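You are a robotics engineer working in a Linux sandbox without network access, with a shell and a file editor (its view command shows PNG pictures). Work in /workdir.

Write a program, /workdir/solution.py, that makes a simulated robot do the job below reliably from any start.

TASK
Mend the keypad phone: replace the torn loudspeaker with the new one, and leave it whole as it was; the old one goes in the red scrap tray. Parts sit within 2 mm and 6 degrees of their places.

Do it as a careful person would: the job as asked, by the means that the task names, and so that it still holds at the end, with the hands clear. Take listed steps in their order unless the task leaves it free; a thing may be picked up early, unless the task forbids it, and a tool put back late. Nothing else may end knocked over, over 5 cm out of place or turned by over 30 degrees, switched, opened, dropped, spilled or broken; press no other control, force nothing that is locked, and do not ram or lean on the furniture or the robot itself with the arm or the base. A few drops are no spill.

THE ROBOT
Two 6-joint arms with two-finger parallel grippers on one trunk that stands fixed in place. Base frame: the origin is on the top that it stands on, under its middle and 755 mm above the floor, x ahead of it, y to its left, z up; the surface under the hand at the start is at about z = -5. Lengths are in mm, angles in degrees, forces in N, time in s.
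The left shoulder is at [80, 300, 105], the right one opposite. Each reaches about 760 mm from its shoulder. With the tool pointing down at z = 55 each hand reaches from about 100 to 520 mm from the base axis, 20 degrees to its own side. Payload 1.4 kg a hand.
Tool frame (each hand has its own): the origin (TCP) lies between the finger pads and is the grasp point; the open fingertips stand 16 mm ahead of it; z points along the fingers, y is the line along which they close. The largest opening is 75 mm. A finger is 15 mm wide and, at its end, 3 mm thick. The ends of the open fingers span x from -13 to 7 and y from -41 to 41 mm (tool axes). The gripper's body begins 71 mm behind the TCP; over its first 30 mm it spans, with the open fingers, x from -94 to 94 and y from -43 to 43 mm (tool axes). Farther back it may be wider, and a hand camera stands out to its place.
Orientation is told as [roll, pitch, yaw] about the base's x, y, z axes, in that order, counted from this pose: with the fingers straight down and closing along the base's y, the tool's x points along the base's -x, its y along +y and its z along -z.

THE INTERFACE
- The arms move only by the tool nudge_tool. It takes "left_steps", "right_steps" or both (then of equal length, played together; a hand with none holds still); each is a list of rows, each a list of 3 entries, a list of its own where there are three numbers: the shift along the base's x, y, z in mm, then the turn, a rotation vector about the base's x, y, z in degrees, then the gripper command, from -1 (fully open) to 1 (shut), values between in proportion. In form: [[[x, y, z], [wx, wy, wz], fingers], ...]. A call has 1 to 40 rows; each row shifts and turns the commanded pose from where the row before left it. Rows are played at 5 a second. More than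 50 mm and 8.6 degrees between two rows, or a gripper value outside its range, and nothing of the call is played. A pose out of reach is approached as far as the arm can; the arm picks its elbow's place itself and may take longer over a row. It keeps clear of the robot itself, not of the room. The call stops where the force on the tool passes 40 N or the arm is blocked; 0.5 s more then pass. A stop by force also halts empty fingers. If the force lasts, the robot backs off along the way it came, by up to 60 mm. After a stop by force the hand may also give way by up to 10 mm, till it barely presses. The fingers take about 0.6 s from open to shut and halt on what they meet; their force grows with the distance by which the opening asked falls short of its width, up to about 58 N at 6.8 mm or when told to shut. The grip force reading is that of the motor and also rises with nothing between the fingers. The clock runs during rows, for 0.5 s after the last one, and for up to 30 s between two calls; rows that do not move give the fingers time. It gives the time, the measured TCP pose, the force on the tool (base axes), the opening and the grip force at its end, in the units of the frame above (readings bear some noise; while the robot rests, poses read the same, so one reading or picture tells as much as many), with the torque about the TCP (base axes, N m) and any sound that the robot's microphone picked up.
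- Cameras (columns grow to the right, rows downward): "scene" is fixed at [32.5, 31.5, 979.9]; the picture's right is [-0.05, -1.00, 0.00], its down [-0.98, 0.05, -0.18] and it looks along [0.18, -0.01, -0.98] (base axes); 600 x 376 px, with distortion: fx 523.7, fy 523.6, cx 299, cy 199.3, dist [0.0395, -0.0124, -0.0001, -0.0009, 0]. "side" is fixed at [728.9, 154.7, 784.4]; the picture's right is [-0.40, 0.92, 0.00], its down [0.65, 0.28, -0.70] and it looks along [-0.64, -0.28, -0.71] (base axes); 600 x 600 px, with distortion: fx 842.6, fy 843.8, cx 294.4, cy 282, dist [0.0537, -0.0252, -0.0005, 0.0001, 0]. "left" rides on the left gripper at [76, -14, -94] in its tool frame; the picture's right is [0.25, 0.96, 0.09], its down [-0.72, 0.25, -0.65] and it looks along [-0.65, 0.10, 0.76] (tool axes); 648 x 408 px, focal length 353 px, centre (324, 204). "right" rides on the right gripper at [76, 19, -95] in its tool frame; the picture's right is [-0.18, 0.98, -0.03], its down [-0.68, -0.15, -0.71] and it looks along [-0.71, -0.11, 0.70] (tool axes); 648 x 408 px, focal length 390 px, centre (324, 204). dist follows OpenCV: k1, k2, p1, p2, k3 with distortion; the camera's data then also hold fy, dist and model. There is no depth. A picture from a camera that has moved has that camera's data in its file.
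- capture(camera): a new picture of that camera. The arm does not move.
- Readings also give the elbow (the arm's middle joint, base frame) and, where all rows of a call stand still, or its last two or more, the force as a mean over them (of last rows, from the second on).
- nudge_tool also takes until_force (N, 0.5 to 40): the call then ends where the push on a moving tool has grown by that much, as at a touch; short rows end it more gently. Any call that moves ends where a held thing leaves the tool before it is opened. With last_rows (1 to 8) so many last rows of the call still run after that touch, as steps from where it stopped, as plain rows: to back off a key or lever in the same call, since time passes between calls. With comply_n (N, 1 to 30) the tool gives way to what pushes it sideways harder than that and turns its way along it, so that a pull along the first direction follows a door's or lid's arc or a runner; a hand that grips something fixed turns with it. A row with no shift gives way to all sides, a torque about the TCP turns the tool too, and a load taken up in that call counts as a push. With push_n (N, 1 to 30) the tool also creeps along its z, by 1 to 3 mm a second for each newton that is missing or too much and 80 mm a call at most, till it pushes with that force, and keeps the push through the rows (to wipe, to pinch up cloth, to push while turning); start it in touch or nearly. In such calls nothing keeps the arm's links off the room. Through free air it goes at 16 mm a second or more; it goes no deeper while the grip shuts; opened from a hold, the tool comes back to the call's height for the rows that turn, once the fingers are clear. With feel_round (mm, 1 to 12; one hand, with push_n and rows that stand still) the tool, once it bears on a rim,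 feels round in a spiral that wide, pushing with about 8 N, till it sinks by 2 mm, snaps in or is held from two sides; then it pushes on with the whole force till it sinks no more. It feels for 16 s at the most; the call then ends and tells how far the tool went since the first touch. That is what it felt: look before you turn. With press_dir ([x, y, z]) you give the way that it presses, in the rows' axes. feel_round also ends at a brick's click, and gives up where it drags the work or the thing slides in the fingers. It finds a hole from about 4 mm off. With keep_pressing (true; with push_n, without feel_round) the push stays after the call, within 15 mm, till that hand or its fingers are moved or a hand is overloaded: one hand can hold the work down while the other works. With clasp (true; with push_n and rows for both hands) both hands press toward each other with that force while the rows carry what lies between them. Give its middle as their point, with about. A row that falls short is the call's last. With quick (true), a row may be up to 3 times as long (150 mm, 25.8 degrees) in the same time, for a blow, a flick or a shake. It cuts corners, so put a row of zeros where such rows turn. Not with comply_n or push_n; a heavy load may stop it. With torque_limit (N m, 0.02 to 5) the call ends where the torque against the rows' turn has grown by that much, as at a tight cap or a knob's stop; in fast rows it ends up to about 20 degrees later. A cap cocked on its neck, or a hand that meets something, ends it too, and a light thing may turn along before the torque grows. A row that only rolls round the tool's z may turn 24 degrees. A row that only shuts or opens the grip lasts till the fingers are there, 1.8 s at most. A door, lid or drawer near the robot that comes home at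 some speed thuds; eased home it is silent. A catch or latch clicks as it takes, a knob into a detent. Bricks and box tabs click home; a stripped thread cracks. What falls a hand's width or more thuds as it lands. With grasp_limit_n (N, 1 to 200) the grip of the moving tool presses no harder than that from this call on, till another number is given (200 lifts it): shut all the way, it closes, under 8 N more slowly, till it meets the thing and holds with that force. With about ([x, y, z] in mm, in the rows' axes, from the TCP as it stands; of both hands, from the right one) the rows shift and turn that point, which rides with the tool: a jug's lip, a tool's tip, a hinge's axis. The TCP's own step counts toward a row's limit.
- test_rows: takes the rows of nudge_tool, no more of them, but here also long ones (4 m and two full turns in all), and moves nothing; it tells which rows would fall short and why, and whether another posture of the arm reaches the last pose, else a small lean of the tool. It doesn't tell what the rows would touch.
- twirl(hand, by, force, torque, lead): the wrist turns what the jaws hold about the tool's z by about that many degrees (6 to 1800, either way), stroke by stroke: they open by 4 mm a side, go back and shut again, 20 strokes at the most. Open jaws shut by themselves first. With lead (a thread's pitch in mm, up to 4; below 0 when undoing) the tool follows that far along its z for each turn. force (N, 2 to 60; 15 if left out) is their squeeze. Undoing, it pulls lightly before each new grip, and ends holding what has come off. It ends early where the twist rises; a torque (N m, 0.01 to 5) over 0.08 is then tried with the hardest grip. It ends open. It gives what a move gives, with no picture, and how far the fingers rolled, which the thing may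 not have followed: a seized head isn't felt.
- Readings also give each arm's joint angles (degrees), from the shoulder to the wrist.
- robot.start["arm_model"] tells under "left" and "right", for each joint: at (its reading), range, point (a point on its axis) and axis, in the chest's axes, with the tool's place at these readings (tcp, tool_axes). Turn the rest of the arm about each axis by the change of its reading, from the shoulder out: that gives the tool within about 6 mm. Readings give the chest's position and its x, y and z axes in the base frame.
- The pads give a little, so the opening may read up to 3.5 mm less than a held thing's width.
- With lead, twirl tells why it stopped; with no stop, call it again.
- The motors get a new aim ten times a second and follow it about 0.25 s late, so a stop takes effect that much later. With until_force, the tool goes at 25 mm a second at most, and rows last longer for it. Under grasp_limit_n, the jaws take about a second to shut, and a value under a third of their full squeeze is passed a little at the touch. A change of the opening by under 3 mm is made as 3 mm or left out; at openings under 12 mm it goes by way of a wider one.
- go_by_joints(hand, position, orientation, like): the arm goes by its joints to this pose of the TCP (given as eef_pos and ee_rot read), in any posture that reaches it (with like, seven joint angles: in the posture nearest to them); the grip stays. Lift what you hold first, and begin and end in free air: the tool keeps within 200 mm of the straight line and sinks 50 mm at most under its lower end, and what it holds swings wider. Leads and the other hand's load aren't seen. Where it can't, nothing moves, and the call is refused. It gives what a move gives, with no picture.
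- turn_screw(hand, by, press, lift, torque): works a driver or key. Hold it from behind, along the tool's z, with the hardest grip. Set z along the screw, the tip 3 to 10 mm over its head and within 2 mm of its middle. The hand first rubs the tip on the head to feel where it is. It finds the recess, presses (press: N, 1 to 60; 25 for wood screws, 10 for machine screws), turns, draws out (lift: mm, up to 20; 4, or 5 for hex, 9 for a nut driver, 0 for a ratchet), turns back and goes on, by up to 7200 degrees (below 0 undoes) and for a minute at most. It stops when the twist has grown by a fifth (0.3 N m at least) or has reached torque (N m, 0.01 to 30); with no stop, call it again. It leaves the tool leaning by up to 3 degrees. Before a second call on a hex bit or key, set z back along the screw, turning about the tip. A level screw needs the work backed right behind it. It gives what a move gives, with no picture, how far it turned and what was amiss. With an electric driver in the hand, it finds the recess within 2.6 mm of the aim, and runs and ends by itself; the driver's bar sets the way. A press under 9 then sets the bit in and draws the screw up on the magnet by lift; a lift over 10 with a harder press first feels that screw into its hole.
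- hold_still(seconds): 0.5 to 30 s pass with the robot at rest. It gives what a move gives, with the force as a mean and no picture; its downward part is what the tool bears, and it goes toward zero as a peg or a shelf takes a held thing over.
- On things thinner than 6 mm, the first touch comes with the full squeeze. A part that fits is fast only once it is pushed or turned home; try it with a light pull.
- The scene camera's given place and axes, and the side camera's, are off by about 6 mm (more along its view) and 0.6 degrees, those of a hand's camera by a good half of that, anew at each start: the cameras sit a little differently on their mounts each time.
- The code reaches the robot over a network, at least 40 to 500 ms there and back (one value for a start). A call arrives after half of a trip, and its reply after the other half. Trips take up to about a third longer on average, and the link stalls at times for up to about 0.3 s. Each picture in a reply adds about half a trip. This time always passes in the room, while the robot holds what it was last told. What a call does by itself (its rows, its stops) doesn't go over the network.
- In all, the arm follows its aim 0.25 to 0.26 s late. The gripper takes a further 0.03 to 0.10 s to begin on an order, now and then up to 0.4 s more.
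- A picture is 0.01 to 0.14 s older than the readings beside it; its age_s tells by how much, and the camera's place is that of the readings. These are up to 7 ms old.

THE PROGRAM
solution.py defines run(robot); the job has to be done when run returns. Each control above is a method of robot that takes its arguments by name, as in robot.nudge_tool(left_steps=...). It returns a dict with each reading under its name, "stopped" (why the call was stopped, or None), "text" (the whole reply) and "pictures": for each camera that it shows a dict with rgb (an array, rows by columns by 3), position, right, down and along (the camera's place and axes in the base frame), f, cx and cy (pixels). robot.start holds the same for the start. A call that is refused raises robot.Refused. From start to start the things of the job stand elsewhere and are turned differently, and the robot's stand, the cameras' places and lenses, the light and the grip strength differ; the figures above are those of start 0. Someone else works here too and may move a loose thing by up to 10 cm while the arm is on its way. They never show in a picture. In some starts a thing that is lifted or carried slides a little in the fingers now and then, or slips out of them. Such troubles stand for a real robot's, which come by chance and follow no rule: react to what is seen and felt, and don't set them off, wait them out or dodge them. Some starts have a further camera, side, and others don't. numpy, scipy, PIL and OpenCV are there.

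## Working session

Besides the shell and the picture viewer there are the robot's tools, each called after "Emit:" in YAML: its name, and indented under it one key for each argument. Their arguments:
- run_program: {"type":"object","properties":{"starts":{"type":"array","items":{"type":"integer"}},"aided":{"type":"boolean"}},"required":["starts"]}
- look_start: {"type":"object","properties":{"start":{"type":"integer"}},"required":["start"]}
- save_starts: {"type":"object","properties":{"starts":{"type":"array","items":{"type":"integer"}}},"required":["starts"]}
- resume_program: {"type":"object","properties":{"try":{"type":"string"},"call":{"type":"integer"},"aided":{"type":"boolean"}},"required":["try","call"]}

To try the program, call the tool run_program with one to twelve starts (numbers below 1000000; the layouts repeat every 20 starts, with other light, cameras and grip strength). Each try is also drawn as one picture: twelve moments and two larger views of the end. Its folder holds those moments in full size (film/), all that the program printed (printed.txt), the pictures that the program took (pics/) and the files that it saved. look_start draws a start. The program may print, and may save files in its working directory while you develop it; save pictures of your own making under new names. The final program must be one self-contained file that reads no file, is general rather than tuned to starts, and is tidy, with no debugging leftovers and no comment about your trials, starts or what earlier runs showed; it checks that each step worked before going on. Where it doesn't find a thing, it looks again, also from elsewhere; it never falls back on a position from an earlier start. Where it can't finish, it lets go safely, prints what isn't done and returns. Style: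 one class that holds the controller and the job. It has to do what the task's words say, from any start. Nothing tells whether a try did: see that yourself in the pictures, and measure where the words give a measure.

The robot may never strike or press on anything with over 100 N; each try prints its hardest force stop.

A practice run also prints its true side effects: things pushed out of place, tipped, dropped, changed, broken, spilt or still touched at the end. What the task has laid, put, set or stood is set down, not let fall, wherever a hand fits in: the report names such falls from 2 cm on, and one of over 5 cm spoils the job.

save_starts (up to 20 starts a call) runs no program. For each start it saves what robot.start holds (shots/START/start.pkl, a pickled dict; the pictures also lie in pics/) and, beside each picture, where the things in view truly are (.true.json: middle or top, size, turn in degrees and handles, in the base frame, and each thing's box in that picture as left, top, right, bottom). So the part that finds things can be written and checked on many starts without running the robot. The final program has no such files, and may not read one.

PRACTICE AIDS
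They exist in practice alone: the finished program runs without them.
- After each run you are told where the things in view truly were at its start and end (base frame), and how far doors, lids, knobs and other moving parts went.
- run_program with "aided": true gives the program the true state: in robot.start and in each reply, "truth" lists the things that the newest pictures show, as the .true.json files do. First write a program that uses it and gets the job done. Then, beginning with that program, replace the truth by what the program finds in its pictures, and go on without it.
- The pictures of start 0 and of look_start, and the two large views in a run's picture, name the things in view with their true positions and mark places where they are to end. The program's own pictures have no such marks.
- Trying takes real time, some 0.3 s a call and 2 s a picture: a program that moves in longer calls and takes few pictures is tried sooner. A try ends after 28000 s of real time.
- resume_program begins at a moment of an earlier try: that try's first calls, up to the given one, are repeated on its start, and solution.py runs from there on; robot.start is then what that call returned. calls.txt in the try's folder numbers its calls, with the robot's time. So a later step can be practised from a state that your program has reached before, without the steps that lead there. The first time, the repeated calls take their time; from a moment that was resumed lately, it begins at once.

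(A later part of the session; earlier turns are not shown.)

```bash
cd /workdir && sed -n 1,420p solution.py
```

```text
"""Replace the torn loudspeaker of a keypad phone.

The arms' readings are some millimetres and degrees off, so all work is done in the frame of the
repair board as the hand cameras see it: the origin lies on the mat under the phone's middle, x
points to the phone's lens end and z up. Lengths are board units: millimetres at nominal size.
A hand's frame lies between its fingertips and is unturned when it points down and closes along y.
A part's frame lies in the middle of its top face.
"""
import re
from contextlib import suppress
from functools import cache
from itertools import product
from types import SimpleNamespace

import cv2
import numpy as np
from numpy.lib.stride_tricks import sliding_window_view
from numpy.linalg import inv, norm
from scipy.ndimage import gaussian_filter, gaussian_filter1d, maximum_filter
from scipy.spatial.transform import Rotation


# ---------------------------------------------------------------- poses

def pose(position=(0, 0, 0), turn=(0, 0, 0)):
    """A 4 x 4 pose from a position and a rotation vector in degrees."""
    matrix = np.eye(4)
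    matrix[:3, :3] = Rotation.from_rotvec(turn, degrees=True).as_matrix()
    matrix[:3, 3] = position
    return matrix


def turn_of(matrix):
    return Rotation.from_matrix(matrix[:3, :3]).as_rotvec(degrees=True)


def yaw_of(matrix):
    return np.degrees(np.arctan2(matrix[1, 0], matrix[0, 0]))


def tilt_of(matrix):
    return np.degrees(np.arccos(np.clip(matrix[2, 2], -1, 1)))


def transform(matrix, points):
    return np.asarray(points, float) @ matrix[:3, :3].T + matrix[:3, 3]


def scaled(matrix, factor):
    return pose(matrix[:3, 3] * factor, turn_of(matrix))


def change(start, end):
    """The shift and the turn from one pose to another, as six numbers."""
    return np.r_[end[:3, 3] - start[:3, 3], turn_of(end @ inv(start))]


def changed(matrix, by):
    return pose(matrix[:3, 3] + by[:3], turn_of(pose(turn=by[3:]) @ matrix))


def raised(matrix, height):
    return pose((0, 0, height)) @ matrix


def corners(top, size):
    return transform(top, list(product((-.5, .5), (-.5, .5), (0, -1))) * size)


# ---------------------------------------------------------------- what things look like
# A thing is a table of marks. A mark is a point on an edge, across which its colour rises, or,
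# if it has a width, on a stripe of that colour. A mark with a side shows only from that side.
# A colour weighs red, green, blue and vividness.

POINT, ALONG, ACROSS, COLOUR, WIDTH, SIDE = slice(0, 3), slice(3, 6), slice(6, 9), slice(9, 13), 13, 14
LIGHT = np.array([.33, .34, .33, 0])
PALE = np.array([.8, .2, 0, 0])
ORANGE = np.array([.6, 0, -.4, 0])
BROWN = np.array([.3, .9, -.7, 0])
WARM = np.array([.6, 0, -.6, 0])
GREEN = np.array([-.7, 1, 0, 0])
BLUE = np.array([-.5, 0, 1, 0])
VIVID = np.array([.1, .1, .1, .8])
CAMERA_STALK = np.array([-150, 0, 150])  # in the hand's frame


def table(points, along, across, colour, width=0, side=0):
    marks = np.zeros((len(points), 15))
    marks[:, POINT], marks[:, ALONG], marks[:, ACROSS] = points, along, across
    marks[:, COLOUR], marks[:, WIDTH], marks[:, SIDE] = colour, width, side
    return marks


def line(start, end, spacing, colour, across=None, **kind):
    """Marks along a line; the colour lies to its left unless another way across is given."""
    way = np.subtract(end, start)
    count = max(round(norm(way) / spacing), 1)
    along = way / norm(way)
    if across is None:
        across = np.cross((0, 0, 1), along)
    return table(start + np.outer((np.arange(count) + .5) / count, way), along, across, colour, **kind)


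def rectangle(xs, ys, z, corner, spacing, colour, **kind):
    """Marks along the straight parts of a rounded rectangle."""
    (x0, x1), (y0, y1), c = xs, ys, corner
    sides = [((x0 + c, y0, z), (x1 - c, y0, z)), ((x1, y0 + c, z), (x1, y1 - c, z)),
             ((x1 - c, y1, z), (x0 + c, y1, z)), ((x0, y1 - c, z), (x0, y0 + c, z))]
    return np.vstack([line(start, end, spacing, colour, **kind) for start, end in sides])


def circle(x, radius, count, colour, **kind):
    angles = np.arange(count) * 2 * np.pi / count
    out = np.c_[np.cos(angles), np.sin(angles), np.zeros(count)]
    return table(radius * out + (x, 0, 0), np.cross((0, 0, 1), out), -out, colour, **kind)


def dots(points, colour, width):
    return np.vstack([table(points, (1, 0, 0), (0, 1, 0), colour, width),
                      table(points, (0, 1, 0), (1, 0, 0), colour, width)])


def finger(side, gap):
    """The outline of an open finger in the hand's frame, in millimetres."""
    knuckle, bend, outer, inner, corner, back = (
        (x, side * (gap / 2 + y), z) for x, y, z in
        [(-6.8, 12.4, 40), (-6.5, 7.5, 27.6), (-6.2, 2.8, 0), (-6.2, 0, 0), (5.1, 0, 0), (22.9, .2, 20)])
    return np.vstack([line(bend, knuckle, 2, VIVID, (0, side, 0))[1:],
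                      line(outer, bend, 2, VIVID, (0, side, 0))[1:-1],
                      line(inner, outer, .35, VIVID, (0, 0, -1))[2:-2],
                      line(inner, corner, 1.4, VIVID, (0, -side, 0))[1:-1],
                      line(corner, back, 2, VIVID, (0, -side, 0))[1:]])


@cache
def hand_shape(gap):
    """Points on the fingers, and a little outside the gripper's body and its camera."""
    body = [(36, gap / 2, 31), (50, gap / 2, 44), (94, 43, 80), (-94, 43, 80), CAMERA_STALK + (0, 30, 0)]
    half = np.vstack([finger(1, gap)[:, POINT], body])
    return np.vstack([half, half * (1, -1, 1)])


def underside(length, width, height, corner, colour):
    """A hollow part that lies on its back: its outline and the inner edge of its rim."""
    def ring(inset, z, shade, **kind):
        x, y = length / 2 - inset, width / 2 - inset
        return rectangle((-x, x), (-y, y), z, corner, 3, shade, **kind)
    return np.vstack([ring(0, 0, colour, side=1), ring(.5, -height, colour, side=-1), ring(1.2, 0, LIGHT, width=2.2)])


MAT_EDGE = rectangle((-82.2, 165.9), (-209.1, 209.1), 0, 12, 5, BLUE)
MAT = np.vstack([MAT_EDGE[MAT_EDGE[:, 0] > -80],
                 rectangle((-67.5, 126.2), (60.45, 194.45), 0, 7, 3, PALE, width=1.6),
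                 rectangle((-72.6, -18.9), (-194.7, -75.85), 0, 7, 3, PALE, width=1.6)])
INSIDE = np.vstack([line((2, -23.1, 24.1), (53, -23.1, 24.1), 3, GREEN),
                    line((57, -19, 24.1), (57, 19, 24.1), 3, GREEN),
                    line((53, 23.1, 24.1), (2, 23.1, 24.1), 3, GREEN),
                    line((-15.8, -18, 31.6), (-15.8, 18, 31.6), 2.5, PALE),
                    line((-14, -20.1, 31.6), (-1, -20.1, 31.6), 2.5, BLUE),
                    line((.8, -18, 31.6), (.8, 1, 31.6), 2.5, BLUE),
                    line((-1, 20.1, 31.6), (-14, 20.1, 31.6), 2.5, BLUE)])
COVER = np.vstack([rectangle((-61.2, 61.2), (-26.55, 26.55), 0, 9, 3.5, ORANGE, side=1),
                   rectangle((-62.05, 62.05), (-27.1, 27.1), -14.6, 9, 3.5, ORANGE, side=-1),
                   rectangle((37.45, 53.95), (-9.9, 9.9), 0, 4, 2, -PALE),
                   circle(45.75, 3.7, 10, LIGHT, width=.8),
                   *[line((x, -10, 0), (x, 10, 0), 4, -PALE, width=1.4) for x in 13.6 + 3.37 * np.arange(6)]])
SHIELD = np.vstack([rectangle((-24.8, 24.8), (-22.1, 22.1), -1.7, 4, 3, PALE),
                    dots([(3.5 * i - 17.05, 3.54 * (j - 2.5), 0) for i, j in np.ndindex(6, 6)], -LIGHT, 1.6),
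                    circle(14.85, 3.7, 12, LIGHT, width=.7),
                    circle(14.85, 3.1, 12, -LIGHT)])
TORN_SPEAKER = np.vstack([circle(0, 11.3, 24, ORANGE, width=1.5), circle(0, 10.55, 48, -PALE)])
NEW_SPEAKER = np.vstack([circle(0, 11.3, 36, PALE, width=1.5), circle(0, 10.55, 36, -PALE),
                         circle(0, 3.65, 20, LIGHT)])
COVER_BACK = underside(124, 54, 14.6, 9, ORANGE)
SHIELD_BACK = underside(51, 45, 9, 4, PALE)
TORN_BACK = circle(0, 11.65, 48, BROWN)
NEW_BACK = circle(0, 11.6, 48, WARM)  # bare metal, light or dark, against the blue mat


def placed(marks, position):
    return marks + np.r_[position, np.zeros(12)]


# ---------------------------------------------------------------- finding things in pictures
# "seen" is always the pose of a thing in the camera's frame.

def prepare(picture):
    rgb = picture['rgb'].astype(np.float32)
    axes = Rotation.from_matrix(np.c_[picture['right'], picture['down'], picture['along']])
    return dict(picture, layers=np.dstack([rgb, np.ptp(rgb, axis=2)]),
                camera=pose(picture['position'], axes.as_rotvec(degrees=True)))


def project(view, points):
    xy = points[..., :2] / np.maximum(points[..., 2:], 1)
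    if 'dist' in view:
        square = np.minimum((xy ** 2).sum(-1, keepdims=True), 1.5)
        xy = xy * (1 + view['dist'][0] * square + view['dist'][1] * square ** 2)
    return xy * (view['f'], view.get('fy', view['f'])) + (view['cx'], view['cy'])


def sample(view, pixels):
    return cv2.remap(view['layers'], pixels.astype(np.float32), None, cv2.INTER_LINEAR,
                     borderMode=cv2.BORDER_REPLICATE)


def in_sight(view, seen, marks):
    points = transform(seen, marks[:, POINT])
    pixels = project(view, points)
    rows, columns = view['rgb'].shape[:2]
    facing = ((inv(seen)[:3, 3] - marks[:, POINT]) * marks[:, ACROSS]).sum(1) * marks[:, SIDE] >= 0
    return marks[facing & (points[:, 2] > 20) & (pixels > 3).all(1) & (pixels < (columns - 4, rows - 4)).all(1)]


def measure(view, seen, marks, reach):
    """Seek each mark within so many pixels across it. Gives pixels, normals and weights."""
    points = transform(seen, marks[:, POINT])
    pixels = project(view, points)
    along = project(view, points + marks[:, ALONG] @ seen[:3, :3].T) - pixels
    along /= norm(along, axis=1, keepdims=True)
    normals = along[:, ::-1] * (1, -1)
    zoom = ((project(view, points + marks[:, ACROSS] @ seen[:3, :3].T) - pixels) * normals).sum(1)
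    normals[zoom < 0] *= -1

    margin = 18
    offsets = np.arange(-2 * reach - margin, 2 * reach + margin + 1) / 2
    grid = pixels[:, None] + offsets[None, :, None] * normals[:, None]
    profiles = sum(sample(view, grid + k * along[:, None]) for k in (-1, 0, 1)) / 3
    slopes = 2 * gaussian_filter1d((profiles * marks[:, None, COLOUR]).sum(2), 1.6, axis=1, order=1)

    stripe = marks[:, WIDTH, None] > 0
    half = stripe * np.round(marks[:, WIDTH] * abs(zoom)).clip(2, 12).astype(int)[:, None]
    steps = np.arange(margin - 1, len(offsets) - margin + 1)
    rise = np.take_along_axis(slopes, steps - half, 1)
    fall = np.take_along_axis(slopes, steps + half, 1) * np.where(stripe, -1, 1)
    before, middle, after = sliding_window_view(rise + fall, 3, axis=1).transpose(2, 0, 1)
    strength = np.minimum(rise, fall)[:, 1:-1] * ((middle > before) & (middle >= after))
    offsets = offsets[margin:-margin]
    best = np.arange(len(marks)), np.argmax(strength * np.exp(-.5 * (offsets / reach) ** 2), axis=1)
    peaks = offsets + (.25 * (after - before) / np.maximum(2 * middle - before - after, 1e-6)).clip(-.5, .5)
    return pixels + peaks[best][:, None] * normals, normals, np.clip((strength[best] - 3) / 9, 0, 1)


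def misfit(view, seen, marks, pixels, normals, centre):
    """How far the marks lie from where they were found, and how a shift or a turn changes that."""
    points = transform(seen, marks[:, POINT])
    gradient = np.c_[normals, -(normals * points[:, :2]).sum(1) / points[:, 2]] * (view['f'] / points[:, 2:])
    errors = ((project(view, points) - pixels) * normals).sum(1)
    return errors, np.c_[gradient, np.radians(np.cross(points - centre, gradient))]


def fit(view, guess, marks, reaches, doubt, pivot=(0, 0, 0)):
    """Refine a pose. The doubt is the guess's likely error in shift and in turn about the pivot."""
    seen = guess
    prior = np.diag(np.repeat(doubt, 3) ** -2.)
    for reach in reaches:
        shown = in_sight(view, seen, marks)
        if len(shown) < 10:
            return SimpleNamespace(seen=guess, hits=0, share=0)
        pixels, normals, quality = measure(view, seen, shown, reach)
        for spread in np.geomspace(reach, max(.5, reach / 8), 6):
            centre = transform(seen, pivot)
            errors, jacobian = misfit(view, seen, shown, pixels, normals, centre)
            weights = quality / (1 + (errors / spread) ** 2) ** 2 / spread ** 2
            drift = np.r_[centre - transform(guess, pivot), turn_of(seen @ inv(guess))]
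            step = -np.linalg.solve((jacobian.T * weights) @ jacobian + prior,
                                    jacobian.T @ (weights * errors) + prior @ drift)
            seen = pose(centre + step[:3], step[3:]) @ pose(-centre) @ seen
    hits = int(((abs(errors) < 1) & (quality > 0)).sum())
    return SimpleNamespace(seen=seen, hits=hits, share=hits / max(len(shown), .6 * len(marks)))


def best_of(fits):
    return max(fits, key=lambda found: found.hits)


def locate(view, guess, marks, pivot, unsure):
    """Fit near a guess, unless the marks fit far better when it is off by up to so many degrees."""
    near = fit(view, guess, marks, (14, 7, 3, 2), (unsure, unsure / 3), pivot)
    if near.hits > .7 * len(in_sight(view, near.seen, marks)):
        return near
    far = best_of(fit(view, pose(turn=turn) @ guess, marks, (40, 28, 14, 7, 3, 2), (2.5 * unsure, unsure), pivot)
                  for turn in product(np.linspace(-unsure, unsure, 2 + unsure // 5), repeat=3))
    return far if far.hits > 1.1 * near.hits + 20 else near


def search(view, guesses, marks, radius, step, yaws, count=1):
    """Slide and turn a face in its plane from each guess that faces the camera. Gives the best poses."""
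    points, stripe = marks[:, POINT], marks[:, WIDTH, None] > 0
    reach = marks[:, ACROSS] * (marks[:, WIDTH, None] / 2 + step)
    probes = [points + reach * ~stripe, points - reach, points + np.where(stripe, reach, -reach)]
    turns = [pose(turn=(0, 0, yaw)) for yaw in yaws]
    probes = np.array([transform(turn, probes) for turn in turns])
    sides = np.array([transform(turn, marks[:, ACROSS] * marks[:, SIDE, None]) for turn in turns])
    colours, kinds = np.unique(marks[:, COLOUR].astype(np.float32), axis=0, return_inverse=True)
    inner, found = int(radius / step), []
    for guess in guesses:
        eye = inv(guess)[:3, 3]
        if eye[2] < .25 * norm(eye):
            continue
        cells = np.round((probes - probes[..., 2:] * eye / eye[2]) / step).astype(int)
        border = abs(cells).max()
        axis = np.arange(-inner - border, inner + border + 1) * step
        plane = np.dstack(np.meshgrid(axis, axis, [0], indexing='ij'))
        layers = (sample(view, project(view, transform(guess, plane))) @ colours.T).transpose(2, 0, 1).copy()
        windows = sliding_window_view(layers, (2 * inner + 1,) * 2, axis=(1, 2))
        shades = (windows[kinds.ravel()[shown], at[:, shown, 0], at[:, shown, 1]]
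                  for at, shown in zip(cells + border, ((eye - probes[:, 0]) * sides).sum(2) >= 0))
        scores = np.array([gaussian_filter((on - np.maximum(beside, opposite)).clip(-10, 25).mean(0), .6)
                           for on, beside, opposite in shades])
        peaks = np.argwhere(scores == maximum_filter(scores, 5))
        for k, i, j in peaks[np.argsort(-scores[tuple(peaks.T)])[:count]]:
            found.append((scores[k, i, j], guess @ pose(((i - inner) * step, (j - inner) * step, 0)) @ turns[k]))
    return [seen for _, seen in sorted(found, key=lambda entry: -entry[0])[:count]]


def rim_is_brown(view, seen):
    """The torn loudspeaker has a brown rim, the new one a white rim."""
    rim = transform(seen, circle(0, 11.3, 36, PALE)[None, :, POINT])
    red, _, blue, _ = np.median(sample(view, project(view, rim))[0], axis=0)
    return red > 1.3 * blue


# ---------------------------------------------------------------- the job

FINGERTIPS = pose((0, 0, -16))  # from the TCP, in mm
FULL_GAP = 75                   # mm
CLEAR = 42                      # a height at which things pass over the phone and the tray
STAND = pose((-46, -135, 8))    # the top of the new part's stand
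STIFFNESS = np.repeat([1.4, .175], [4, 3])  # N m for each degree that a joint is off its aim
TRIES = 12
VANTAGES = [(-5, 0, 20, 0), (-30, 0, 70, 0), (-25, 70, 70, -35), (-25, -50, 70, 35),
            (30, 50, 70, 0), (30, -50, 70, 0), (-70, 0, 70, 0)]  # x, y and z from a lost part, and the hand's roll


class Trouble(Exception):
    """A step did not work."""


class PhoneRepair:
    def __init__(self, robot):
        self.robot = robot
        self.state = robot.start
        self.chest = np.array(robot.start['chest position'])
        self.board = None  # the board's rough pose in the base frame
        self.arms = [SimpleNamespace(
            name=name,
            home=self.tcp(name),
            aim=self.tcp(name),  # the commanded TCP pose
            lag=np.zeros(6),     # how far the aim lies from where the free arm rests
            fingers=-1,
            model=robot.start['arm_model'][name],
            scale=1,             # mm to a board unit
            mount=None,          # the hand's pose in its camera's frame, in mm
            bias=np.zeros(6),    # from the hand's pose as read to its true pose
        ) for name in ('right', 'left')]

        def part(name, size, marks, back, seat, rest, depth, squeeze, over=None, offset=0):
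            return SimpleNamespace(
                name=name, size=np.array(size), round=over is None,
                faces=[(marks, pose()), (back, pose((0, 0, -size[2]), (180, 0, 0)))],
                seat=pose(seat), rest=pose((*rest, size[2])), pose=pose(seat),
                over=over,                # the part that it hides when it is in its seat
                offset=offset,            # how far from its middle it is pulled off
                depth=depth,              # how far the fingertips go below its top
                squeeze=squeeze,
                slack=1.5,                # how far above its seat it may seem to be when it is home
                grip=None, span=size[1])  # its pose in the hand, and the width that is gripped

        self.torn = part('torn loudspeaker', (24, 24, 7), TORN_SPEAKER, TORN_BACK, (22, 0, 31), (-45, -65), 5, 15)
        self.torn.faces[1] = TORN_BACK, pose()  # it is scrapped whichever way up it lies
        self.new = part('new loudspeaker', (24, 24, 7), NEW_SPEAKER, NEW_BACK, (22, 0, 31), (-45, -65), 5, 15)
        self.new.pose = raised(STAND, 7)
        self.shield = part('shield', (50, 44, 9), SHIELD, SHIELD_BACK, (31.05, 0, 33.9), (-39, 88), 6.5, 30,
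                           over=self.torn, offset=-12)
        self.cover = part('back cover', (124, 54, 14.6), COVER, COVER_BACK, (0, 0, 36.8), (59, 94), 8, 30,
                          over=self.shield)
        self.sound = None  # what clips were last heard to do: 'snap' home or 'pop' free
        self.missed = []   # hand poses at which the fingers shut on nothing
        self.tray = pose((57, -135, 11))
        self.landmarks = np.vstack([MAT, placed(COVER, self.cover.seat[:3, 3])])

    # ------------------------------------------------------------ moving

    def tcp(self, name):
        turn = Rotation.from_euler('xyz', self.state[name + '_ee_rot'], degrees=True)
        return pose(self.state[name + '_eef_pos'], turn.as_rotvec(degrees=True))

    def read(self, what):
        return self.state[f'{self.arm.name}_{what}']

    def hand_as_read(self):
        return scaled(inv(self.board) @ self.tcp(self.arm.name) @ FINGERTIPS, 1 / self.arm.scale)

    def hand(self):
        return changed(self.hand_as_read(), self.arm.bias)

    def tcp_for(self, hand, arm):
        return self.board @ scaled(changed(hand, -arm.bias), arm.scale) @ inv(FINGERTIPS)

    def command(self, aim, pace=20, **options):
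        """Move the commanded pose in a straight line. Tells whether all rows were played."""
        arm = self.arm
        way = change(arm.aim, aim)
        count = int(np.clip(np.ceil(max(norm(way[:3]) / pace, norm(way[3:]) / 5)), 1, 40))
        row = [(way[:3] / count).tolist(), (way[3:] / count).tolist(), arm.fingers]
        self.state = self.robot.nudge_tool(**{arm.name + '_steps': [row] * count}, **options)
        self.sound = (re.findall(r'\b(snap|pop)\b', self.state['text']) or [self.sound])[-1]
        played = not self.state['stopped'] and 'out of reach' not in self.state['text']
        arm.aim = aim if played else self.tcp(arm.name)
        return played

    def kinematics(self, arm, angles):
        """The TCP's pose at these joint angles, and how a degree of each joint changes it."""
        link, joints = pose(self.chest), []
        for point, axis, at, angle in zip(arm.model['point'], arm.model['axis'], arm.model['at'], angles):
            joints.append((transform(link, point), link[:3, :3] @ axis))
            link = link @ pose(point, np.multiply(axis, angle - at)) @ pose(np.negative(point))
        tcp = link @ pose(arm.model['tcp'], turn_of(arm.home))
```

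```bash
cd /workdir && sed -n 420,1010p solution.py
```

```text
        tcp = link @ pose(arm.model['tcp'], turn_of(arm.home))
        rates = [np.r_[np.radians(np.cross(axis, tcp[:3, 3] - point)), axis] for point, axis in joints]
        return tcp, np.transpose(rates)

    def reaches(self, arm, hand):
        angles, (low, high) = arm.model['at'], np.transpose(arm.model['range'])
        for _ in range(25):
            tcp, jacobian = self.kinematics(arm, angles)
            miss = change(tcp, self.tcp_for(hand, arm))
            if norm(miss) < .1:
                return True
            angles = np.clip(angles + np.linalg.lstsq(jacobian, miss, None)[0].clip(-15, 15), low + 3, high - 3)
        return False

    def reachable(self, hand):
        """The pose with the least outward lean of the fingers that brings it within reach."""
        out = hand[:3, 3] - transform(inv(self.board), self.chest + self.arm.model['point'][0])
        axis = np.cross(out, (0, 0, 1)) / norm(out[:2])
        for lean in range(0, 31, 2):
            leaning = changed(hand, np.r_[0, 0, 0, lean * axis])
            if self.reaches(self.arm, leaning):
                return leaning
        raise Trouble(f'the {self.arm.name} arm does not reach that far')

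    def move(self, goal, within=3, pace=20):
        """Bring the hand to a pose in free air, correcting for its soft joints."""
        goal = self.reachable(goal)
        arm, target = self.arm, self.tcp_for(goal, self.arm)
        far = norm(change(self.hand(), goal)[:3]) > 12
        start, aim = arm.aim, changed(target, arm.lag * (.5 if far else 1))
        for _ in range(15):
            if not self.command(aim, pace):
                if self.state['stopped']:
                    raise Trouble(self.state['stopped'])
                self.command(start, pace)
                raise Trouble(f'the {arm.name} arm fell short')
            arm.lag = change(self.tcp(arm.name), aim).clip(-15, 15)
            miss = change(self.hand(), goal)
            if norm(miss[:3]) < within and norm(miss[3:]) < within:
                break
            aim = changed(target, arm.lag)

    def give(self):
        """How far the aim must shift and turn for each newton that the hand is to pull straight up."""
        jacobian = self.kinematics(self.arm, self.read('joint angles'))[1]
        return jacobian @ (np.degrees(jacobian[2]) / 1000 / STIFFNESS)

    def touch_down(self):
        """Lower the hand till it bears on something with a few newtons."""
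        for _ in range(20):
            self.command(raised(self.arm.aim, -3), pace=1.5)
            if change(self.tcp(self.arm.name), self.arm.aim)[2] < min(self.arm.lag[2], -1) - 6:
                return
        raise Trouble('nothing is felt under the hand')

    def ease(self):
        self.command(changed(self.tcp(self.arm.name), self.arm.lag))

    def open_to(self, width):
        self.arm.fingers = max(1 - 2 * width * self.arm.scale / FULL_GAP, -1)
        self.command(self.arm.aim)

    def shut(self, squeeze):
        self.arm.fingers = 1
        self.command(self.arm.aim, grasp_limit_n=squeeze)

    def rise_to(self, height):
        hand = self.hand()
        if hand[2, 3] < height - 2:
            self.move(raised(hand, height - hand[2, 3]), within=2, pace=10)

    def travel(self, goal, within=3):
        """Take the empty hand over the work to a pose."""
        self.rise_to(CLEAR + 8)
        if goal[2, 3] < CLEAR + 8:
            self.move(raised(goal, CLEAR + 8 - goal[2, 3]))
        self.move(goal, within)

    def withdraw(self):
        if norm(change(self.arm.aim, self.arm.home)) > 1:
            self.rise_to(CLEAR + 30)
            self.arm.fingers = -1
            self.command(self.arm.home, pace=30)

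    def use(self, arm):
        if arm is not self.arm:
            self.withdraw()
            self.arm = arm

    def headroom(self, arm, *places):
        """A score for how high above these places the arm can go with its hand pointing down."""
        return sum(self.reaches(arm, pose((*place[:2, 3], z))) for place in places for z in range(10, 80, 10))

    def choose_arm(self, *places):
        self.use(max(self.arms, key=lambda arm: (self.headroom(arm, *places), arm is self.arm)))

    def clash(self, part, hand, gap):
        """A score for how far the hand would be inside the things that stand round a part."""
        if any(norm(change(missed, hand)) < 20 for missed in self.missed):
            return 5
        blocks = [(self.tray, (96, 110), 22), (self.tray, (68, 84), 4),        # the tray's rim and floor
                  (pose(), (148, 64), 24), (pose((-27, 0, 0)), (56, 40), 32),  # the phone and its battery
                  (STAND, (20, 20), STAND[2, 3])]
        blocks += [(other.pose, other.size[:2], other.pose[2, 3])
                   for other in (self.torn, self.new, self.shield, self.cover) if other is not part]
        points = transform(hand, hand_shape(gap))
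        ground = np.where(points[:, 0] > 190, 90., 0)  # appliances stand behind the mat
        for place, sides, top in blocks:
            ground[(2 * abs(transform(inv(place), points)[:, :2]) < sides).all(1)] = top
        return (ground - points[:, 2] - 2).clip(0, 5).max()

    # ------------------------------------------------------------ seeing

    def capture(self, camera):
        return prepare(self.robot.capture(camera=camera)['pictures'][camera])

    def find_board(self):
        for camera in ('scene', 'side') * 2:
            if camera not in self.robot.start['pictures']:
                continue
            view = self.capture(camera)
            bench = inv(view['camera']) @ pose((280, 0, 0))
            guesses = search(view, [scaled(bench, 1 / size) for size in np.arange(.84, 1.2, .06)],
                             MAT_EDGE[::4], 240, 8, range(-180, 180, 3), 14)
            found = best_of(fit(view, guess, self.landmarks, (8, 4, 2), (30, 1)) for guess in guesses)
            if found.share > .55:
                ray = view['camera'][:3, :3] @ found.seen[:3, 3]
                scale = -view['camera'][2, 3] / ray[2]
                self.board = pose(view['camera'][:3, 3] + scale * ray, (0, 0, yaw_of(view['camera'] @ found.seen)))
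                for arm in self.arms:
                    arm.scale = scale
                return
        raise Trouble('the repair board is not to be seen')

    def camera(self):
        return self.hand() @ inv(scaled(self.arm.mount, 1 / self.arm.scale))

    def take_bearing(self, seen):
        self.arm.bias = change(self.hand_as_read(), inv(seen) @ scaled(self.arm.mount, 1 / self.arm.scale))

    def look(self, unsure=2):
        """Take a picture from the hand, and learn from the board in it where the hand truly is."""
        view = self.capture(self.arm.name)
        found = locate(view, inv(self.camera()), self.landmarks, self.hand()[:3, 3], unsure)
        view['hits'] = found.hits
        if found.hits > 40:
            self.take_bearing(found.seen)
        return view

    def recognise(self, view, part, guesses, share=.55):
        """The part's pose, if that share of the marks on one of its faces shows near a guessed pose."""
        camera = self.camera()
        yaws = [0] if part.round else np.arange(-6, 7, 1.5)
        for marks, face in part.faces:
            fits = [fit(view, seen, marks, (5, 3, 2), (5, 8))
                    for guess in guesses for seen in search(view, [inv(camera) @ guess @ face], marks, 9, .6, yaws)]
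            fits = [found for found in fits if found.share >= share and (camera @ found.seen)[2, 3] > -3
                    and (not part.round or rim_is_brown(view, found.seen) == (part is self.torn))]
            if fits:
                there = camera @ best_of(fits).seen @ inv(face)
                return there @ pose(turn=(0, 0, yaw_of(inv(there) @ part.pose))) if part.round else there
            share = max(share, .78)
        return None

    def scan(self, view, part):
        """The part's pose, if it lies flat far round its last place, or leans or stands near it."""
        camera, step = self.camera(), 1 if part.round else 2
        x, y = part.pose[:2, 3]
        flat = [inv(camera) @ pose((x, y, part.size[2] + z)) for z in (-2, 6)]
        propped = []
        for tilt in product(range(-90, 91, 15), (-85, -55, -35, -15, 0, 15, 35, 55, 85)):
            leaning = pose((x, y, 0), (0, 0, yaw_of(part.pose))) @ pose(turn=(*tilt, 0))
            heights = corners(leaning, part.size)[:, 2]
            propped += [inv(camera) @ pose((dx, dy, ground - heights.min())) @ leaning
                        for dx, dy, ground in product((-15, 15), range(-48, 49, 12), (0, 12, 24))
                        if norm(tilt) < 96 and ground + np.ptp(heights) < 62]
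        for marks, face in part.faces:
            guesses = (search(view, flat, marks, 150, step, [0] if part.round else range(-180, 180, 4), 12)
                       + search(view, propped, marks, 22, step, [0] if part.round else range(-30, 31, 5), 30))
            there = self.recognise(view, part, [camera @ seen @ inv(face) for seen in guesses], .6)
            if there is not None:
                return there
        return None

    def find(self, part):
        """Look for a part from above its last place, then from elsewhere. Gives the view that shows it."""
        for *shift, roll in VANTAGES:
            x, y, z = part.pose[:3, 3] + shift
            vantage = pose((x, y, np.clip(z, CLEAR + 8, 90)), (roll, 0, 0))
            self.rise_to(min(vantage[2, 3], CLEAR + 22))
            if not self.headroom(self.arm, vantage):
                self.choose_arm(vantage)
            self.arm.fingers = -1
            try:
                self.travel(vantage)
            except Trouble:
                continue
            view = self.look()
            there = self.recognise(view, part, [part.pose], .65)
            if there is None:
                there = self.scan(view, part)
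            if there is not None:
                part.pose = there
                return view
        raise Trouble(f'the {part.name} is not to be seen')

    def find_tray(self, view):
        """Look for the red tray round its last place. Tells whether all of it shows."""
        step = 3
        axis = np.arange(-168, 169, step)
        plane = np.dstack(np.meshgrid(axis, axis, [4])) + self.tray[:3, 3]
        pixels = project(view, transform(inv(self.camera()), plane))
        red, green, blue = cv2.remap(view['layers'], pixels.astype(np.float32), None, cv2.INTER_LINEAR).T[:3]
        mask = cv2.medianBlur((red > 1.4 * np.maximum(green, blue) + 15).T.astype(np.uint8), 3)
        mask[(abs(transform(inv(self.cover.pose), plane)[..., :2]) < (80, 45)).all(2)] = 0
        densest = np.argmax(gaussian_filter(mask.astype(float), 30 / step, mode='constant'))
        mask[norm(plane - plane.reshape(-1, 3)[densest], axis=2) > 90] = 0
        if mask.sum() * step ** 2 < 1500:
            return False
        middle, sides, _ = cv2.minAreaRect(plane[mask > 0, :2].astype(np.float32))
        whole = min(sides) > 62 and max(sides) > 78
        if whole:
            self.tray = pose((*middle, self.tray[2, 3]))
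        return whole

    def find_fingers(self):
        """Find the fingers' outline in the hand's camera, against the board seen from several places."""
        arm, views = self.arm, []
        outline = np.vstack([finger(side, self.read('finger_gap')) for side in (1, -1)])
        for place in [(-30, 0, 85), (-40, 25, 60), (-25, -20, 60), (-10, 10, 70), (-50, 40, 80), (0, -10, 85)]:
            self.move(pose(place), within=6, pace=30)
            if arm.mount is None:
                arm.mount = inv(self.capture(arm.name)['camera']) @ self.tcp(arm.name) @ FINGERTIPS
            views.append(self.look(unsure=8))
            if len(views) < 3 or views[-1]['hits'] < 170:
                continue
            brightest = dict(views[0], layers=np.max([view['layers'] for view in views], axis=0))
            found = best_of(fit(brightest, pose(shift) @ arm.mount, outline, (20, 10, 5, 2), (6, .3))
                            for shift in product((-6, 0, 6), (-6, 0, 6), (-12, 0, 12)))
            if found.share > .7:
                camera, arm.mount = self.camera(), found.seen
                self.take_bearing(inv(camera))
                return
        raise Trouble(f'the {arm.name} camera does not show the board and the fingers')

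    def calibrate(self):
        """Learn where the fingertips are, and the board's size by touching the phone with them."""
        arm, top = self.arm, self.cover.seat
        self.find_fingers()
        self.shut(20)
        self.move(raised(top, 10))
        self.touch_down()
        self.look()
        camera, hand = self.camera(), self.hand()
        lowest = transform(hand, [(-5.6, 0, 0), (5.6, 0, 0)])[:, 2].min()
        arm.scale *= (camera[2, 3] - lowest) / (camera[2, 3] - top[2, 3])
        self.take_bearing(inv(camera))
        self.rise_to(CLEAR + 12)

    # ------------------------------------------------------------ handling

    def holds(self, part):
        return self.arm.fingers == 1 and abs(self.read('finger_gap') / self.arm.scale - part.span + 1) < 4

    def lies_at(self, part, place, within):
        miss = change(part.pose, place)
        return norm(miss[:2]) < within and abs(miss[2]) < within and norm(miss[3:]) < 3 * within

    def is_home(self, part):
        miss = change(part.seat, part.pose)
        slack = part.slack if part.round or self.sound == 'snap' else .7
        return norm(miss[:2]) < 1.6 and -4 < miss[2] < slack and norm(miss[3:]) < 4.5

    def check_grip(self, part):
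        """Check that the part is still held. Tells whether it shows well enough to say how it lies."""
        view = self.look()
        hand = self.hand()
        part.pose = hand @ part.grip
        if not self.holds(part):
            raise Trouble(f'the {part.name} slipped from the fingers')
        slid = [hand @ pose((0, 0, down), (0, pitch, 0)) @ part.grip for down in (0, -4) for pitch in range(-24, 25, 6)]
        for guesses in ([part.pose], slid):
            there = self.recognise(view, part, guesses, .75)
            if there is not None:
                part.pose, part.grip = there, inv(hand) @ there
                return True
        return False

    def bring(self, part, place, **how):
        self.move(place @ inv(part.grip), **how)

    def close_on(self, part, hand):
        self.move(hand, within=1, pace=4)
        self.shut(part.squeeze)
        if not self.holds(part):
            self.missed.append(hand)
        part.grip = inv(self.hand()) @ part.pose
        self.check_grip(part)

    def pick(self, part, offset=0):
        """Grip a part across its width, so far along it from its middle."""
        def above(height):
            return pose(part.pose[:3, 3], (0, 0, yaw_of(part.pose))) @ pose((offset, 0, height))

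        if part.round:
            part.pose = part.pose @ pose(turn=(0, 0, -yaw_of(part.pose)))
        part.span = part.size[1]
        awkward = (tilt_of(part.pose) > 12 or abs(yaw_of(part.pose)) > 45
                   or self.clash(part, above(-part.depth), part.span + 12))
        if awkward and not self.lies_at(part, part.seat, 4):
            self.retrieve(part)
            raise Trouble(f'the {part.name} lay awkwardly')
        self.open_to(part.span + 12)
        self.travel(above(6), within=2)
        there = self.recognise(self.look(), part, [part.pose])
        if there is None:
            raise Trouble(f'the {part.name} has moved')
        part.pose = there
        self.move(above(3), within=1.5, pace=5)
        for again in range(5):
            if again:
                self.open_to(part.span + 8)
            self.close_on(part, above(-part.depth))
            along, _, depth = transform(part.grip, (offset, 0, 0))
            if abs(along) < 2 and -1 < depth - part.depth < part.size[2] / 5:
                return
        raise Trouble(f'the {part.name} gives no good grip')

    def grasps(self, part):
        """The ways to grip a part as it lies, each with its cost."""
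        turns = [pose(turn=(0, 0, yaw)) @ pose(turn=(0, pitch, 0))
                 for yaw in range(-180, 180, 15 if part.round else 90) for pitch in range(-180, 180, 5)]
        offsets = [0]
        if part is self.cover:
            turns += [pose(turn=(roll, 0, 0)) @ pose(turn=(0, 0, yaw)) for roll in (90, -90) for yaw in (0, 180)]
            offsets += [40, -40]
        for turn, offset in product(turns, offsets):
            span = part.size[1] if part.round else abs(turn[:3, 1]) @ part.size
            surface = .5 / (abs(turn[:3, 2]) / part.size).max()
            grasp = pose((offset, 0, -part.size[2] / 2)) @ turn @ pose((0, 0, max(surface - 12, -1.5)))
            hand = part.pose @ grasp
            if span < 60 and tilt_of(hand) < 46 and abs(yaw_of(hand)) < 130:
                cost = (.3 * tilt_of(turn) + .05 * abs(yaw_of(hand)) + 30 * abs(hand[2, 1]) + .3 * abs(offset)
                        + 10 * (turn[0, 0] < 0 and not part.round))
                for room in (12, 5):
                    yield SimpleNamespace(cost=cost - room + 10 * self.clash(part, hand, round(span + room)),
                                          hand=hand, grasp=grasp, span=span, room=room)

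    def cheapest(self, ways, arms):
        """The cheapest way whose hand pose one of the arms reaches. That arm is used from here on."""
        def cost(way):
            stalk, wrist = transform(self.board @ way.hand, [CAMERA_STALK, (0, 0, 200)])
            return way.cost + 30 * (norm(stalk[:2]) < 100) + 2 * max(125 - wrist[0], 0)  # keep off the trunk

        for way, arm in product(sorted(ways, key=cost), arms):
            if self.reaches(arm, way.hand) and self.reaches(arm, way.hand @ pose((0, 0, 20))):
                self.use(arm)
                return way
        raise Trouble('no arm reaches that far')

    def retrieve(self, part):
        """Grip a part that has fallen, however it lies."""
        way = self.cheapest(self.grasps(part), sorted(self.arms, key=lambda arm: arm is not self.arm))
        part.span = way.span
        self.open_to(way.span + way.room)
        for go, height in [(self.travel, 35), (self.move, 18)]:
            go(part.pose @ way.grasp @ pose((0, 0, height)), within=2)
            there = self.recognise(self.look(unsure=5), part, [part.pose])
            if there is not None:
                part.pose = there
        self.move(part.pose @ way.grasp @ pose((0, 0, 14)), within=1.5, pace=5)
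        self.close_on(part, part.pose @ way.grasp)

    def pull(self, part):
        """Pull the held part straight up, ever harder, till its clips let go."""
        start, height, give = self.arm.aim, self.hand()[2, 3], self.give()
        self.sound = None
        for force in np.arange(2, 33, 1.5):
            if not self.command(changed(start, give * force), pace=2) or not self.holds(part):
                part.squeeze = min(part.squeeze + 10, 55)
                raise Trouble(f'the fingers slid off the {part.name}')
            if self.sound == 'pop' or self.hand()[2, 3] > height + 8:
                return
        raise Trouble(f'the {part.name} does not come off')

    def push(self):
        """Push straight down, ever harder, till clips snap."""
        start, give = self.arm.aim, self.give()
        for force in np.arange(2, 31, 2):
            if self.sound == 'snap' or not self.command(changed(start, -give * force), pace=3):
                return

    def press(self, place):
        """Push on a place with the shut fingers."""
        self.shut(20)
        self.travel(raised(place, 10), within=2)
        self.touch_down()
        self.push()
        self.ease()
        self.rise_to(CLEAR + 8)

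    def carry(self, part, place):
        """Take the held part over the work to above a place."""
        for stop in (self.hand() @ part.grip, place):
            self.bring(part, raised(stop, CLEAR - corners(stop, part.size)[:, 2].min()), pace=8)
            self.check_grip(part)

    def release(self, part):
        self.ease()
        self.open_to(part.span + 10)
        if tilt_of(self.hand()) > 20:
            self.move(self.hand() @ pose((0, 0, 25)), pace=5)
        self.rise_to(CLEAR + 8)

    def lay(self, part, place):
        self.bring(part, raised(place, 6), pace=6)
        self.touch_down()
        part.pose = self.hand() @ part.grip
        self.release(part)

    def lay_aside(self, part):
        """Lay the held part down near its resting place, as upright and straight as the hand can turn it."""
        downhill = -part.grip[2, :2] / norm(part.grip[2, :2])
        edge = np.r_[downhill / 2, -1] * part.size

        def tipped(yaw, angle):
            pivot = edge if angle < 180 else edge * (0, 0, .5)
            flat = pose(part.rest[:3, 3] * (1, 1.2, 1), (0, 0, yaw))
            return flat @ pose(pivot, angle * np.cross((0, 0, 1), (*downhill, 0))) @ pose(-pivot)

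        ways = []
        for yaw, angle in product(range(-180, 180, 10), [*range(0, 101, 5), 180]):
            hand = tipped(yaw, angle) @ inv(part.grip)
            if tilt_of(hand) < 66 and abs(yaw_of(hand)) < 130 and abs(yaw_of(hand) - yaw_of(self.hand())) < 160:
                cost = angle + .05 * abs(yaw) + 40 * self.clash(part, hand, round(part.span + 10))
                ways.append(SimpleNamespace(cost=cost, hand=hand, yaw=yaw, angle=angle))
        way = self.cheapest(ways, [self.arm])
        place = tipped(way.yaw, way.angle)
        self.carry(part, pose(place[:3, 3], turn_of(part.pose)))
        self.carry(part, place)
        self.bring(part, raised(place, 6), pace=6)
        self.touch_down()
        if 55 < way.angle < 180:  # roll it over its lower edge; it turns between the loosened fingers
            self.shut(4)
            start = self.arm.aim
            for angle in range(way.angle - 10, 25, -10):
                shift = change(way.hand, tipped(way.yaw, angle) @ inv(part.grip))[:3]
                self.command(pose(self.board[:3, :3] @ shift * self.arm.scale) @ start, pace=3)
        part.pose = tipped(way.yaw, 0) if way.angle < 180 else place
        self.release(part)

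    def align(self, part, place, within):
        """Steer the held part to a pose by sight."""
        arm = self.arm
        self.bring(part, place, within=1.5, pace=4)
        for _ in range(12):
            self.check_grip(part)
            goal = self.reachable(place @ inv(part.grip))
            miss = change(self.hand(), goal)
            if norm(miss[:2]) < within and abs(miss[2]) < 1 + within and norm(miss[3:]) < 2 * within:
                break
            self.command(changed(arm.aim, change(self.tcp(arm.name), self.tcp_for(goal, arm))), pace=3)
        arm.lag = change(self.tcp(arm.name), arm.aim).clip(-15, 15)

    def seat(self, part):
        """Set the held part between its pegs and, if it has clips, push it home."""
        self.sound = None
        self.align(part, raised(part.seat, 12), 1)
        for _ in range(4):
            self.align(part, raised(part.seat, 5), .5)
            self.touch_down()
            self.check_grip(part)
            if self.sound == 'snap' or self.lies_at(part, raised(part.seat, 0 if part.round else 1.2), 1.3):
                if not part.round:
                    self.push()
                break
        self.release(part)

    def phone_stayed(self, part):
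        """Take a pulled part aside. Tells whether what it covered is still in the holder."""
        for stop in (pose((20, 62, 0)), part.rest):
            self.carry(part, stop)
            if self.recognise(self.look(), part.over, [part.over.seat], .35) is not None:
                return True
        return False

    def let_go(self, part):
        """Free the hand after trouble. A lifted part is laid aside or, failing that, set down where it is."""
        if self.arm.fingers == 1 and part.grip is not None:
            part.pose = self.hand() @ part.grip
        if self.holds(part) and not self.lies_at(part, part.seat, 4):
            with suppress(Trouble):
                self.lay_aside(part)
                return
        if self.holds(part):
            self.ease()
            self.touch_down()
        self.release(part)

    # ------------------------------------------------------------ the steps
    # Each step tells whether its part is seen to be in place, and otherwise takes it there.

    def take_off(self, part):
        self.choose_arm(part.pose, part.rest)
        self.find(part)
        if self.lies_at(part, part.rest, 15):
            return True
        clipped = self.lies_at(part, part.seat, 5)
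        self.pick(part, part.offset if clipped else 0)
        if clipped:
            self.pull(part)
            if not self.phone_stayed(part):
                self.carry(part, part.seat)
                self.seat(part)
                if self.sound != 'snap':
                    self.press(part.seat @ pose((1.6 * part.offset, 0, 0)))
                raise Trouble('the phone came out of its holder')
        self.carry(part, part.rest)
        self.lay(part, part.rest)
        return False

    def scrap(self, part):
        self.choose_arm(part.pose, self.tray)
        self.find_tray(self.find(part))
        if norm(change(part.pose, self.tray)[:3]) < 42 and part.pose[2, 3] < self.tray[2, 3] + 8:
            return True
        self.choose_arm(part.pose, self.tray)
        self.pick(part)
        for shift in [(-35, 0, 0), (-85, 30, 0), (-60, -50, 0), (10, 40, 0)]:
            self.carry(part, pose(shift) @ self.tray)
            if self.find_tray(self.look()):
                self.carry(part, self.tray)
                self.lay(part, self.tray)
                return False
        raise Trouble('the scrap tray is not to be seen')

    def put_in(self, part):
        self.choose_arm(part.pose, part.seat)
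        self.find(part)
        if not part.round and self.sound != 'snap' and self.lies_at(part, raised(part.seat, 2), 2.5):
            self.press(part.seat)
            self.find(part)
        if self.is_home(part):
            return True
        self.pick(part)
        if self.lies_at(part, part.seat, 3):
            part.slack += .4
            if not part.round:
                self.pull(part)
        self.carry(part, part.seat)
        self.seat(part)
        return False

    def attempt(self, step, part):
        self.sound = None
        self.landmarks = MAT if part is self.cover or step == self.take_off else np.vstack([MAT, INSIDE])
        for _ in range(TRIES):
            try:
                if step(part):
                    return
            except (Trouble, self.robot.Refused) as trouble:
                print(f'Trying again: {trouble}.')
                with suppress(Trouble):
                    self.let_go(part)
        raise Trouble(f'the {part.name} does not go to its place')

    def get_ready(self):
        self.find_board()
        for arm in sorted(self.arms, key=lambda arm: self.headroom(arm, self.cover.seat, self.cover.rest)):
            self.use(arm)
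            self.calibrate()

    def run(self):
        steps = [('take off', self.take_off, self.cover), ('take off', self.take_off, self.shield),
                 ('scrap', self.scrap, self.torn), ('put in', self.put_in, self.new),
                 ('put back', self.put_in, self.shield), ('put back', self.put_in, self.cover)]
        try:
            self.get_ready()
            while steps:
                self.attempt(*steps[0][1:])
                del steps[0]
            print('The phone is mended.')
        except (Trouble, self.robot.Refused) as trouble:
            print(f'Giving up: {trouble}.')
            print('Not done:', '; '.join(f'{words} the {part.name}' for words, _, part in steps))
        with suppress(Trouble, self.robot.Refused):
            self.withdraw()


def run(robot):
    PhoneRepair(robot).run()
```

View /workdir/runs/039_start112/film.png

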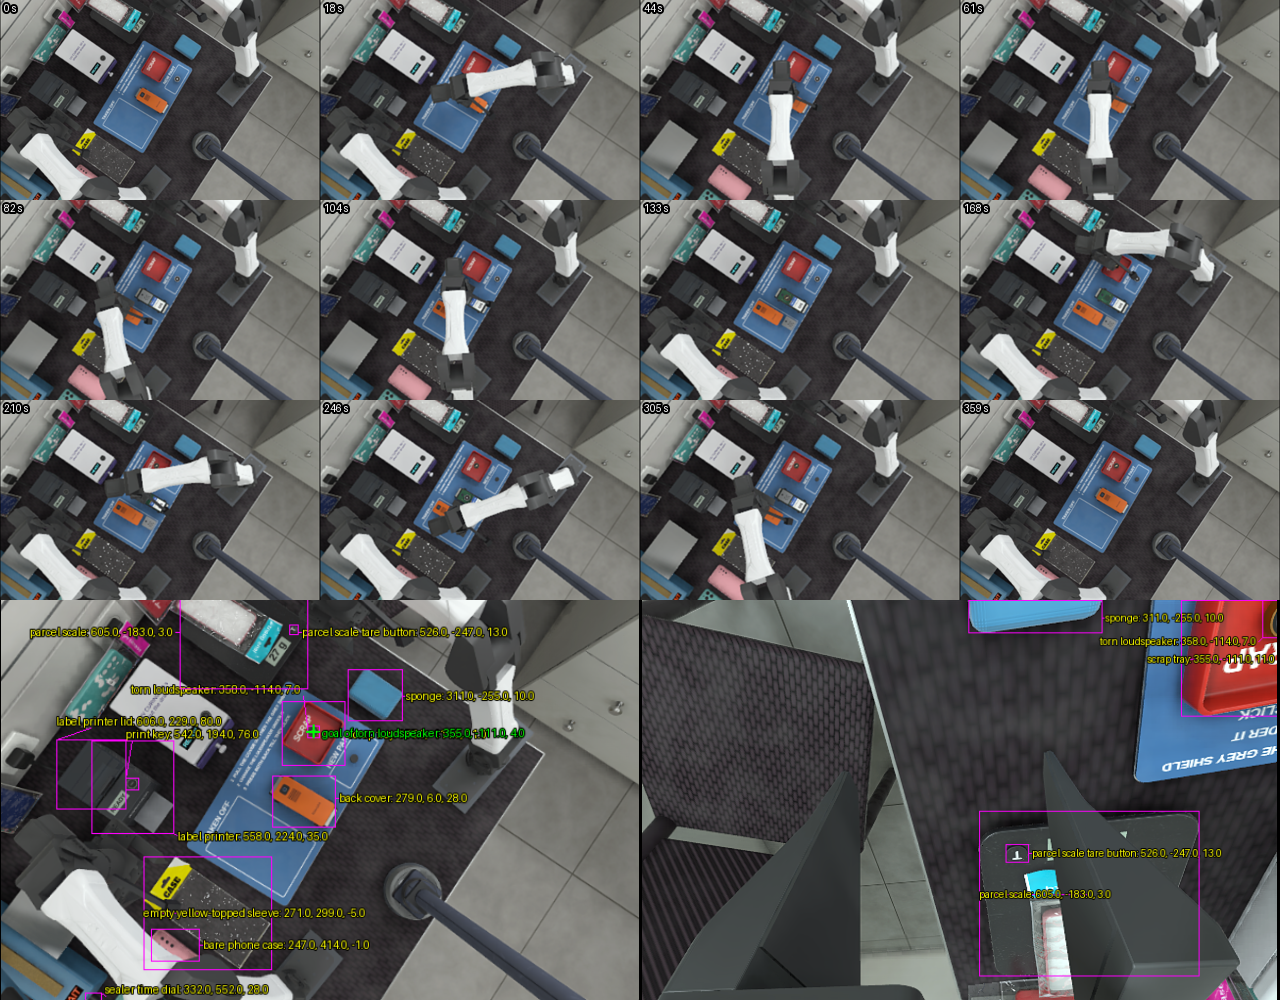

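```bash
cd /workdir && for d in runs/039_start*; do cmp -s $d/solution.py solution.py && s=same || s=DIFFERENT; echo "$d $s: $(tr '\n' '|' < $d/printed.txt)"; done; grep -nE "open\(|truth|pickle|np\.load|imread|imwrite" solution.py || echo "no file access, no truth"
```

```text
runs/039_start112 same: The phone is mended.|
runs/039_start113 same: The phone is mended.|
runs/039_start114 same: The phone is mended.|
runs/039_start115 same: The phone is mended.|
runs/039_start116 same: The phone is mended.|
runs/039_start117 same: The phone is mended.|
runs/039_start118 same: The phone is mended.|
runs/039_start119 same: The phone is mended.|
runs/039_start120 same: The phone is mended.|
runs/039_start126 same: The phone is mended.|
runs/039_start128 same: The phone is mended.|
runs/039_start129 same: The phone is mended.|
no file access, no truth
```

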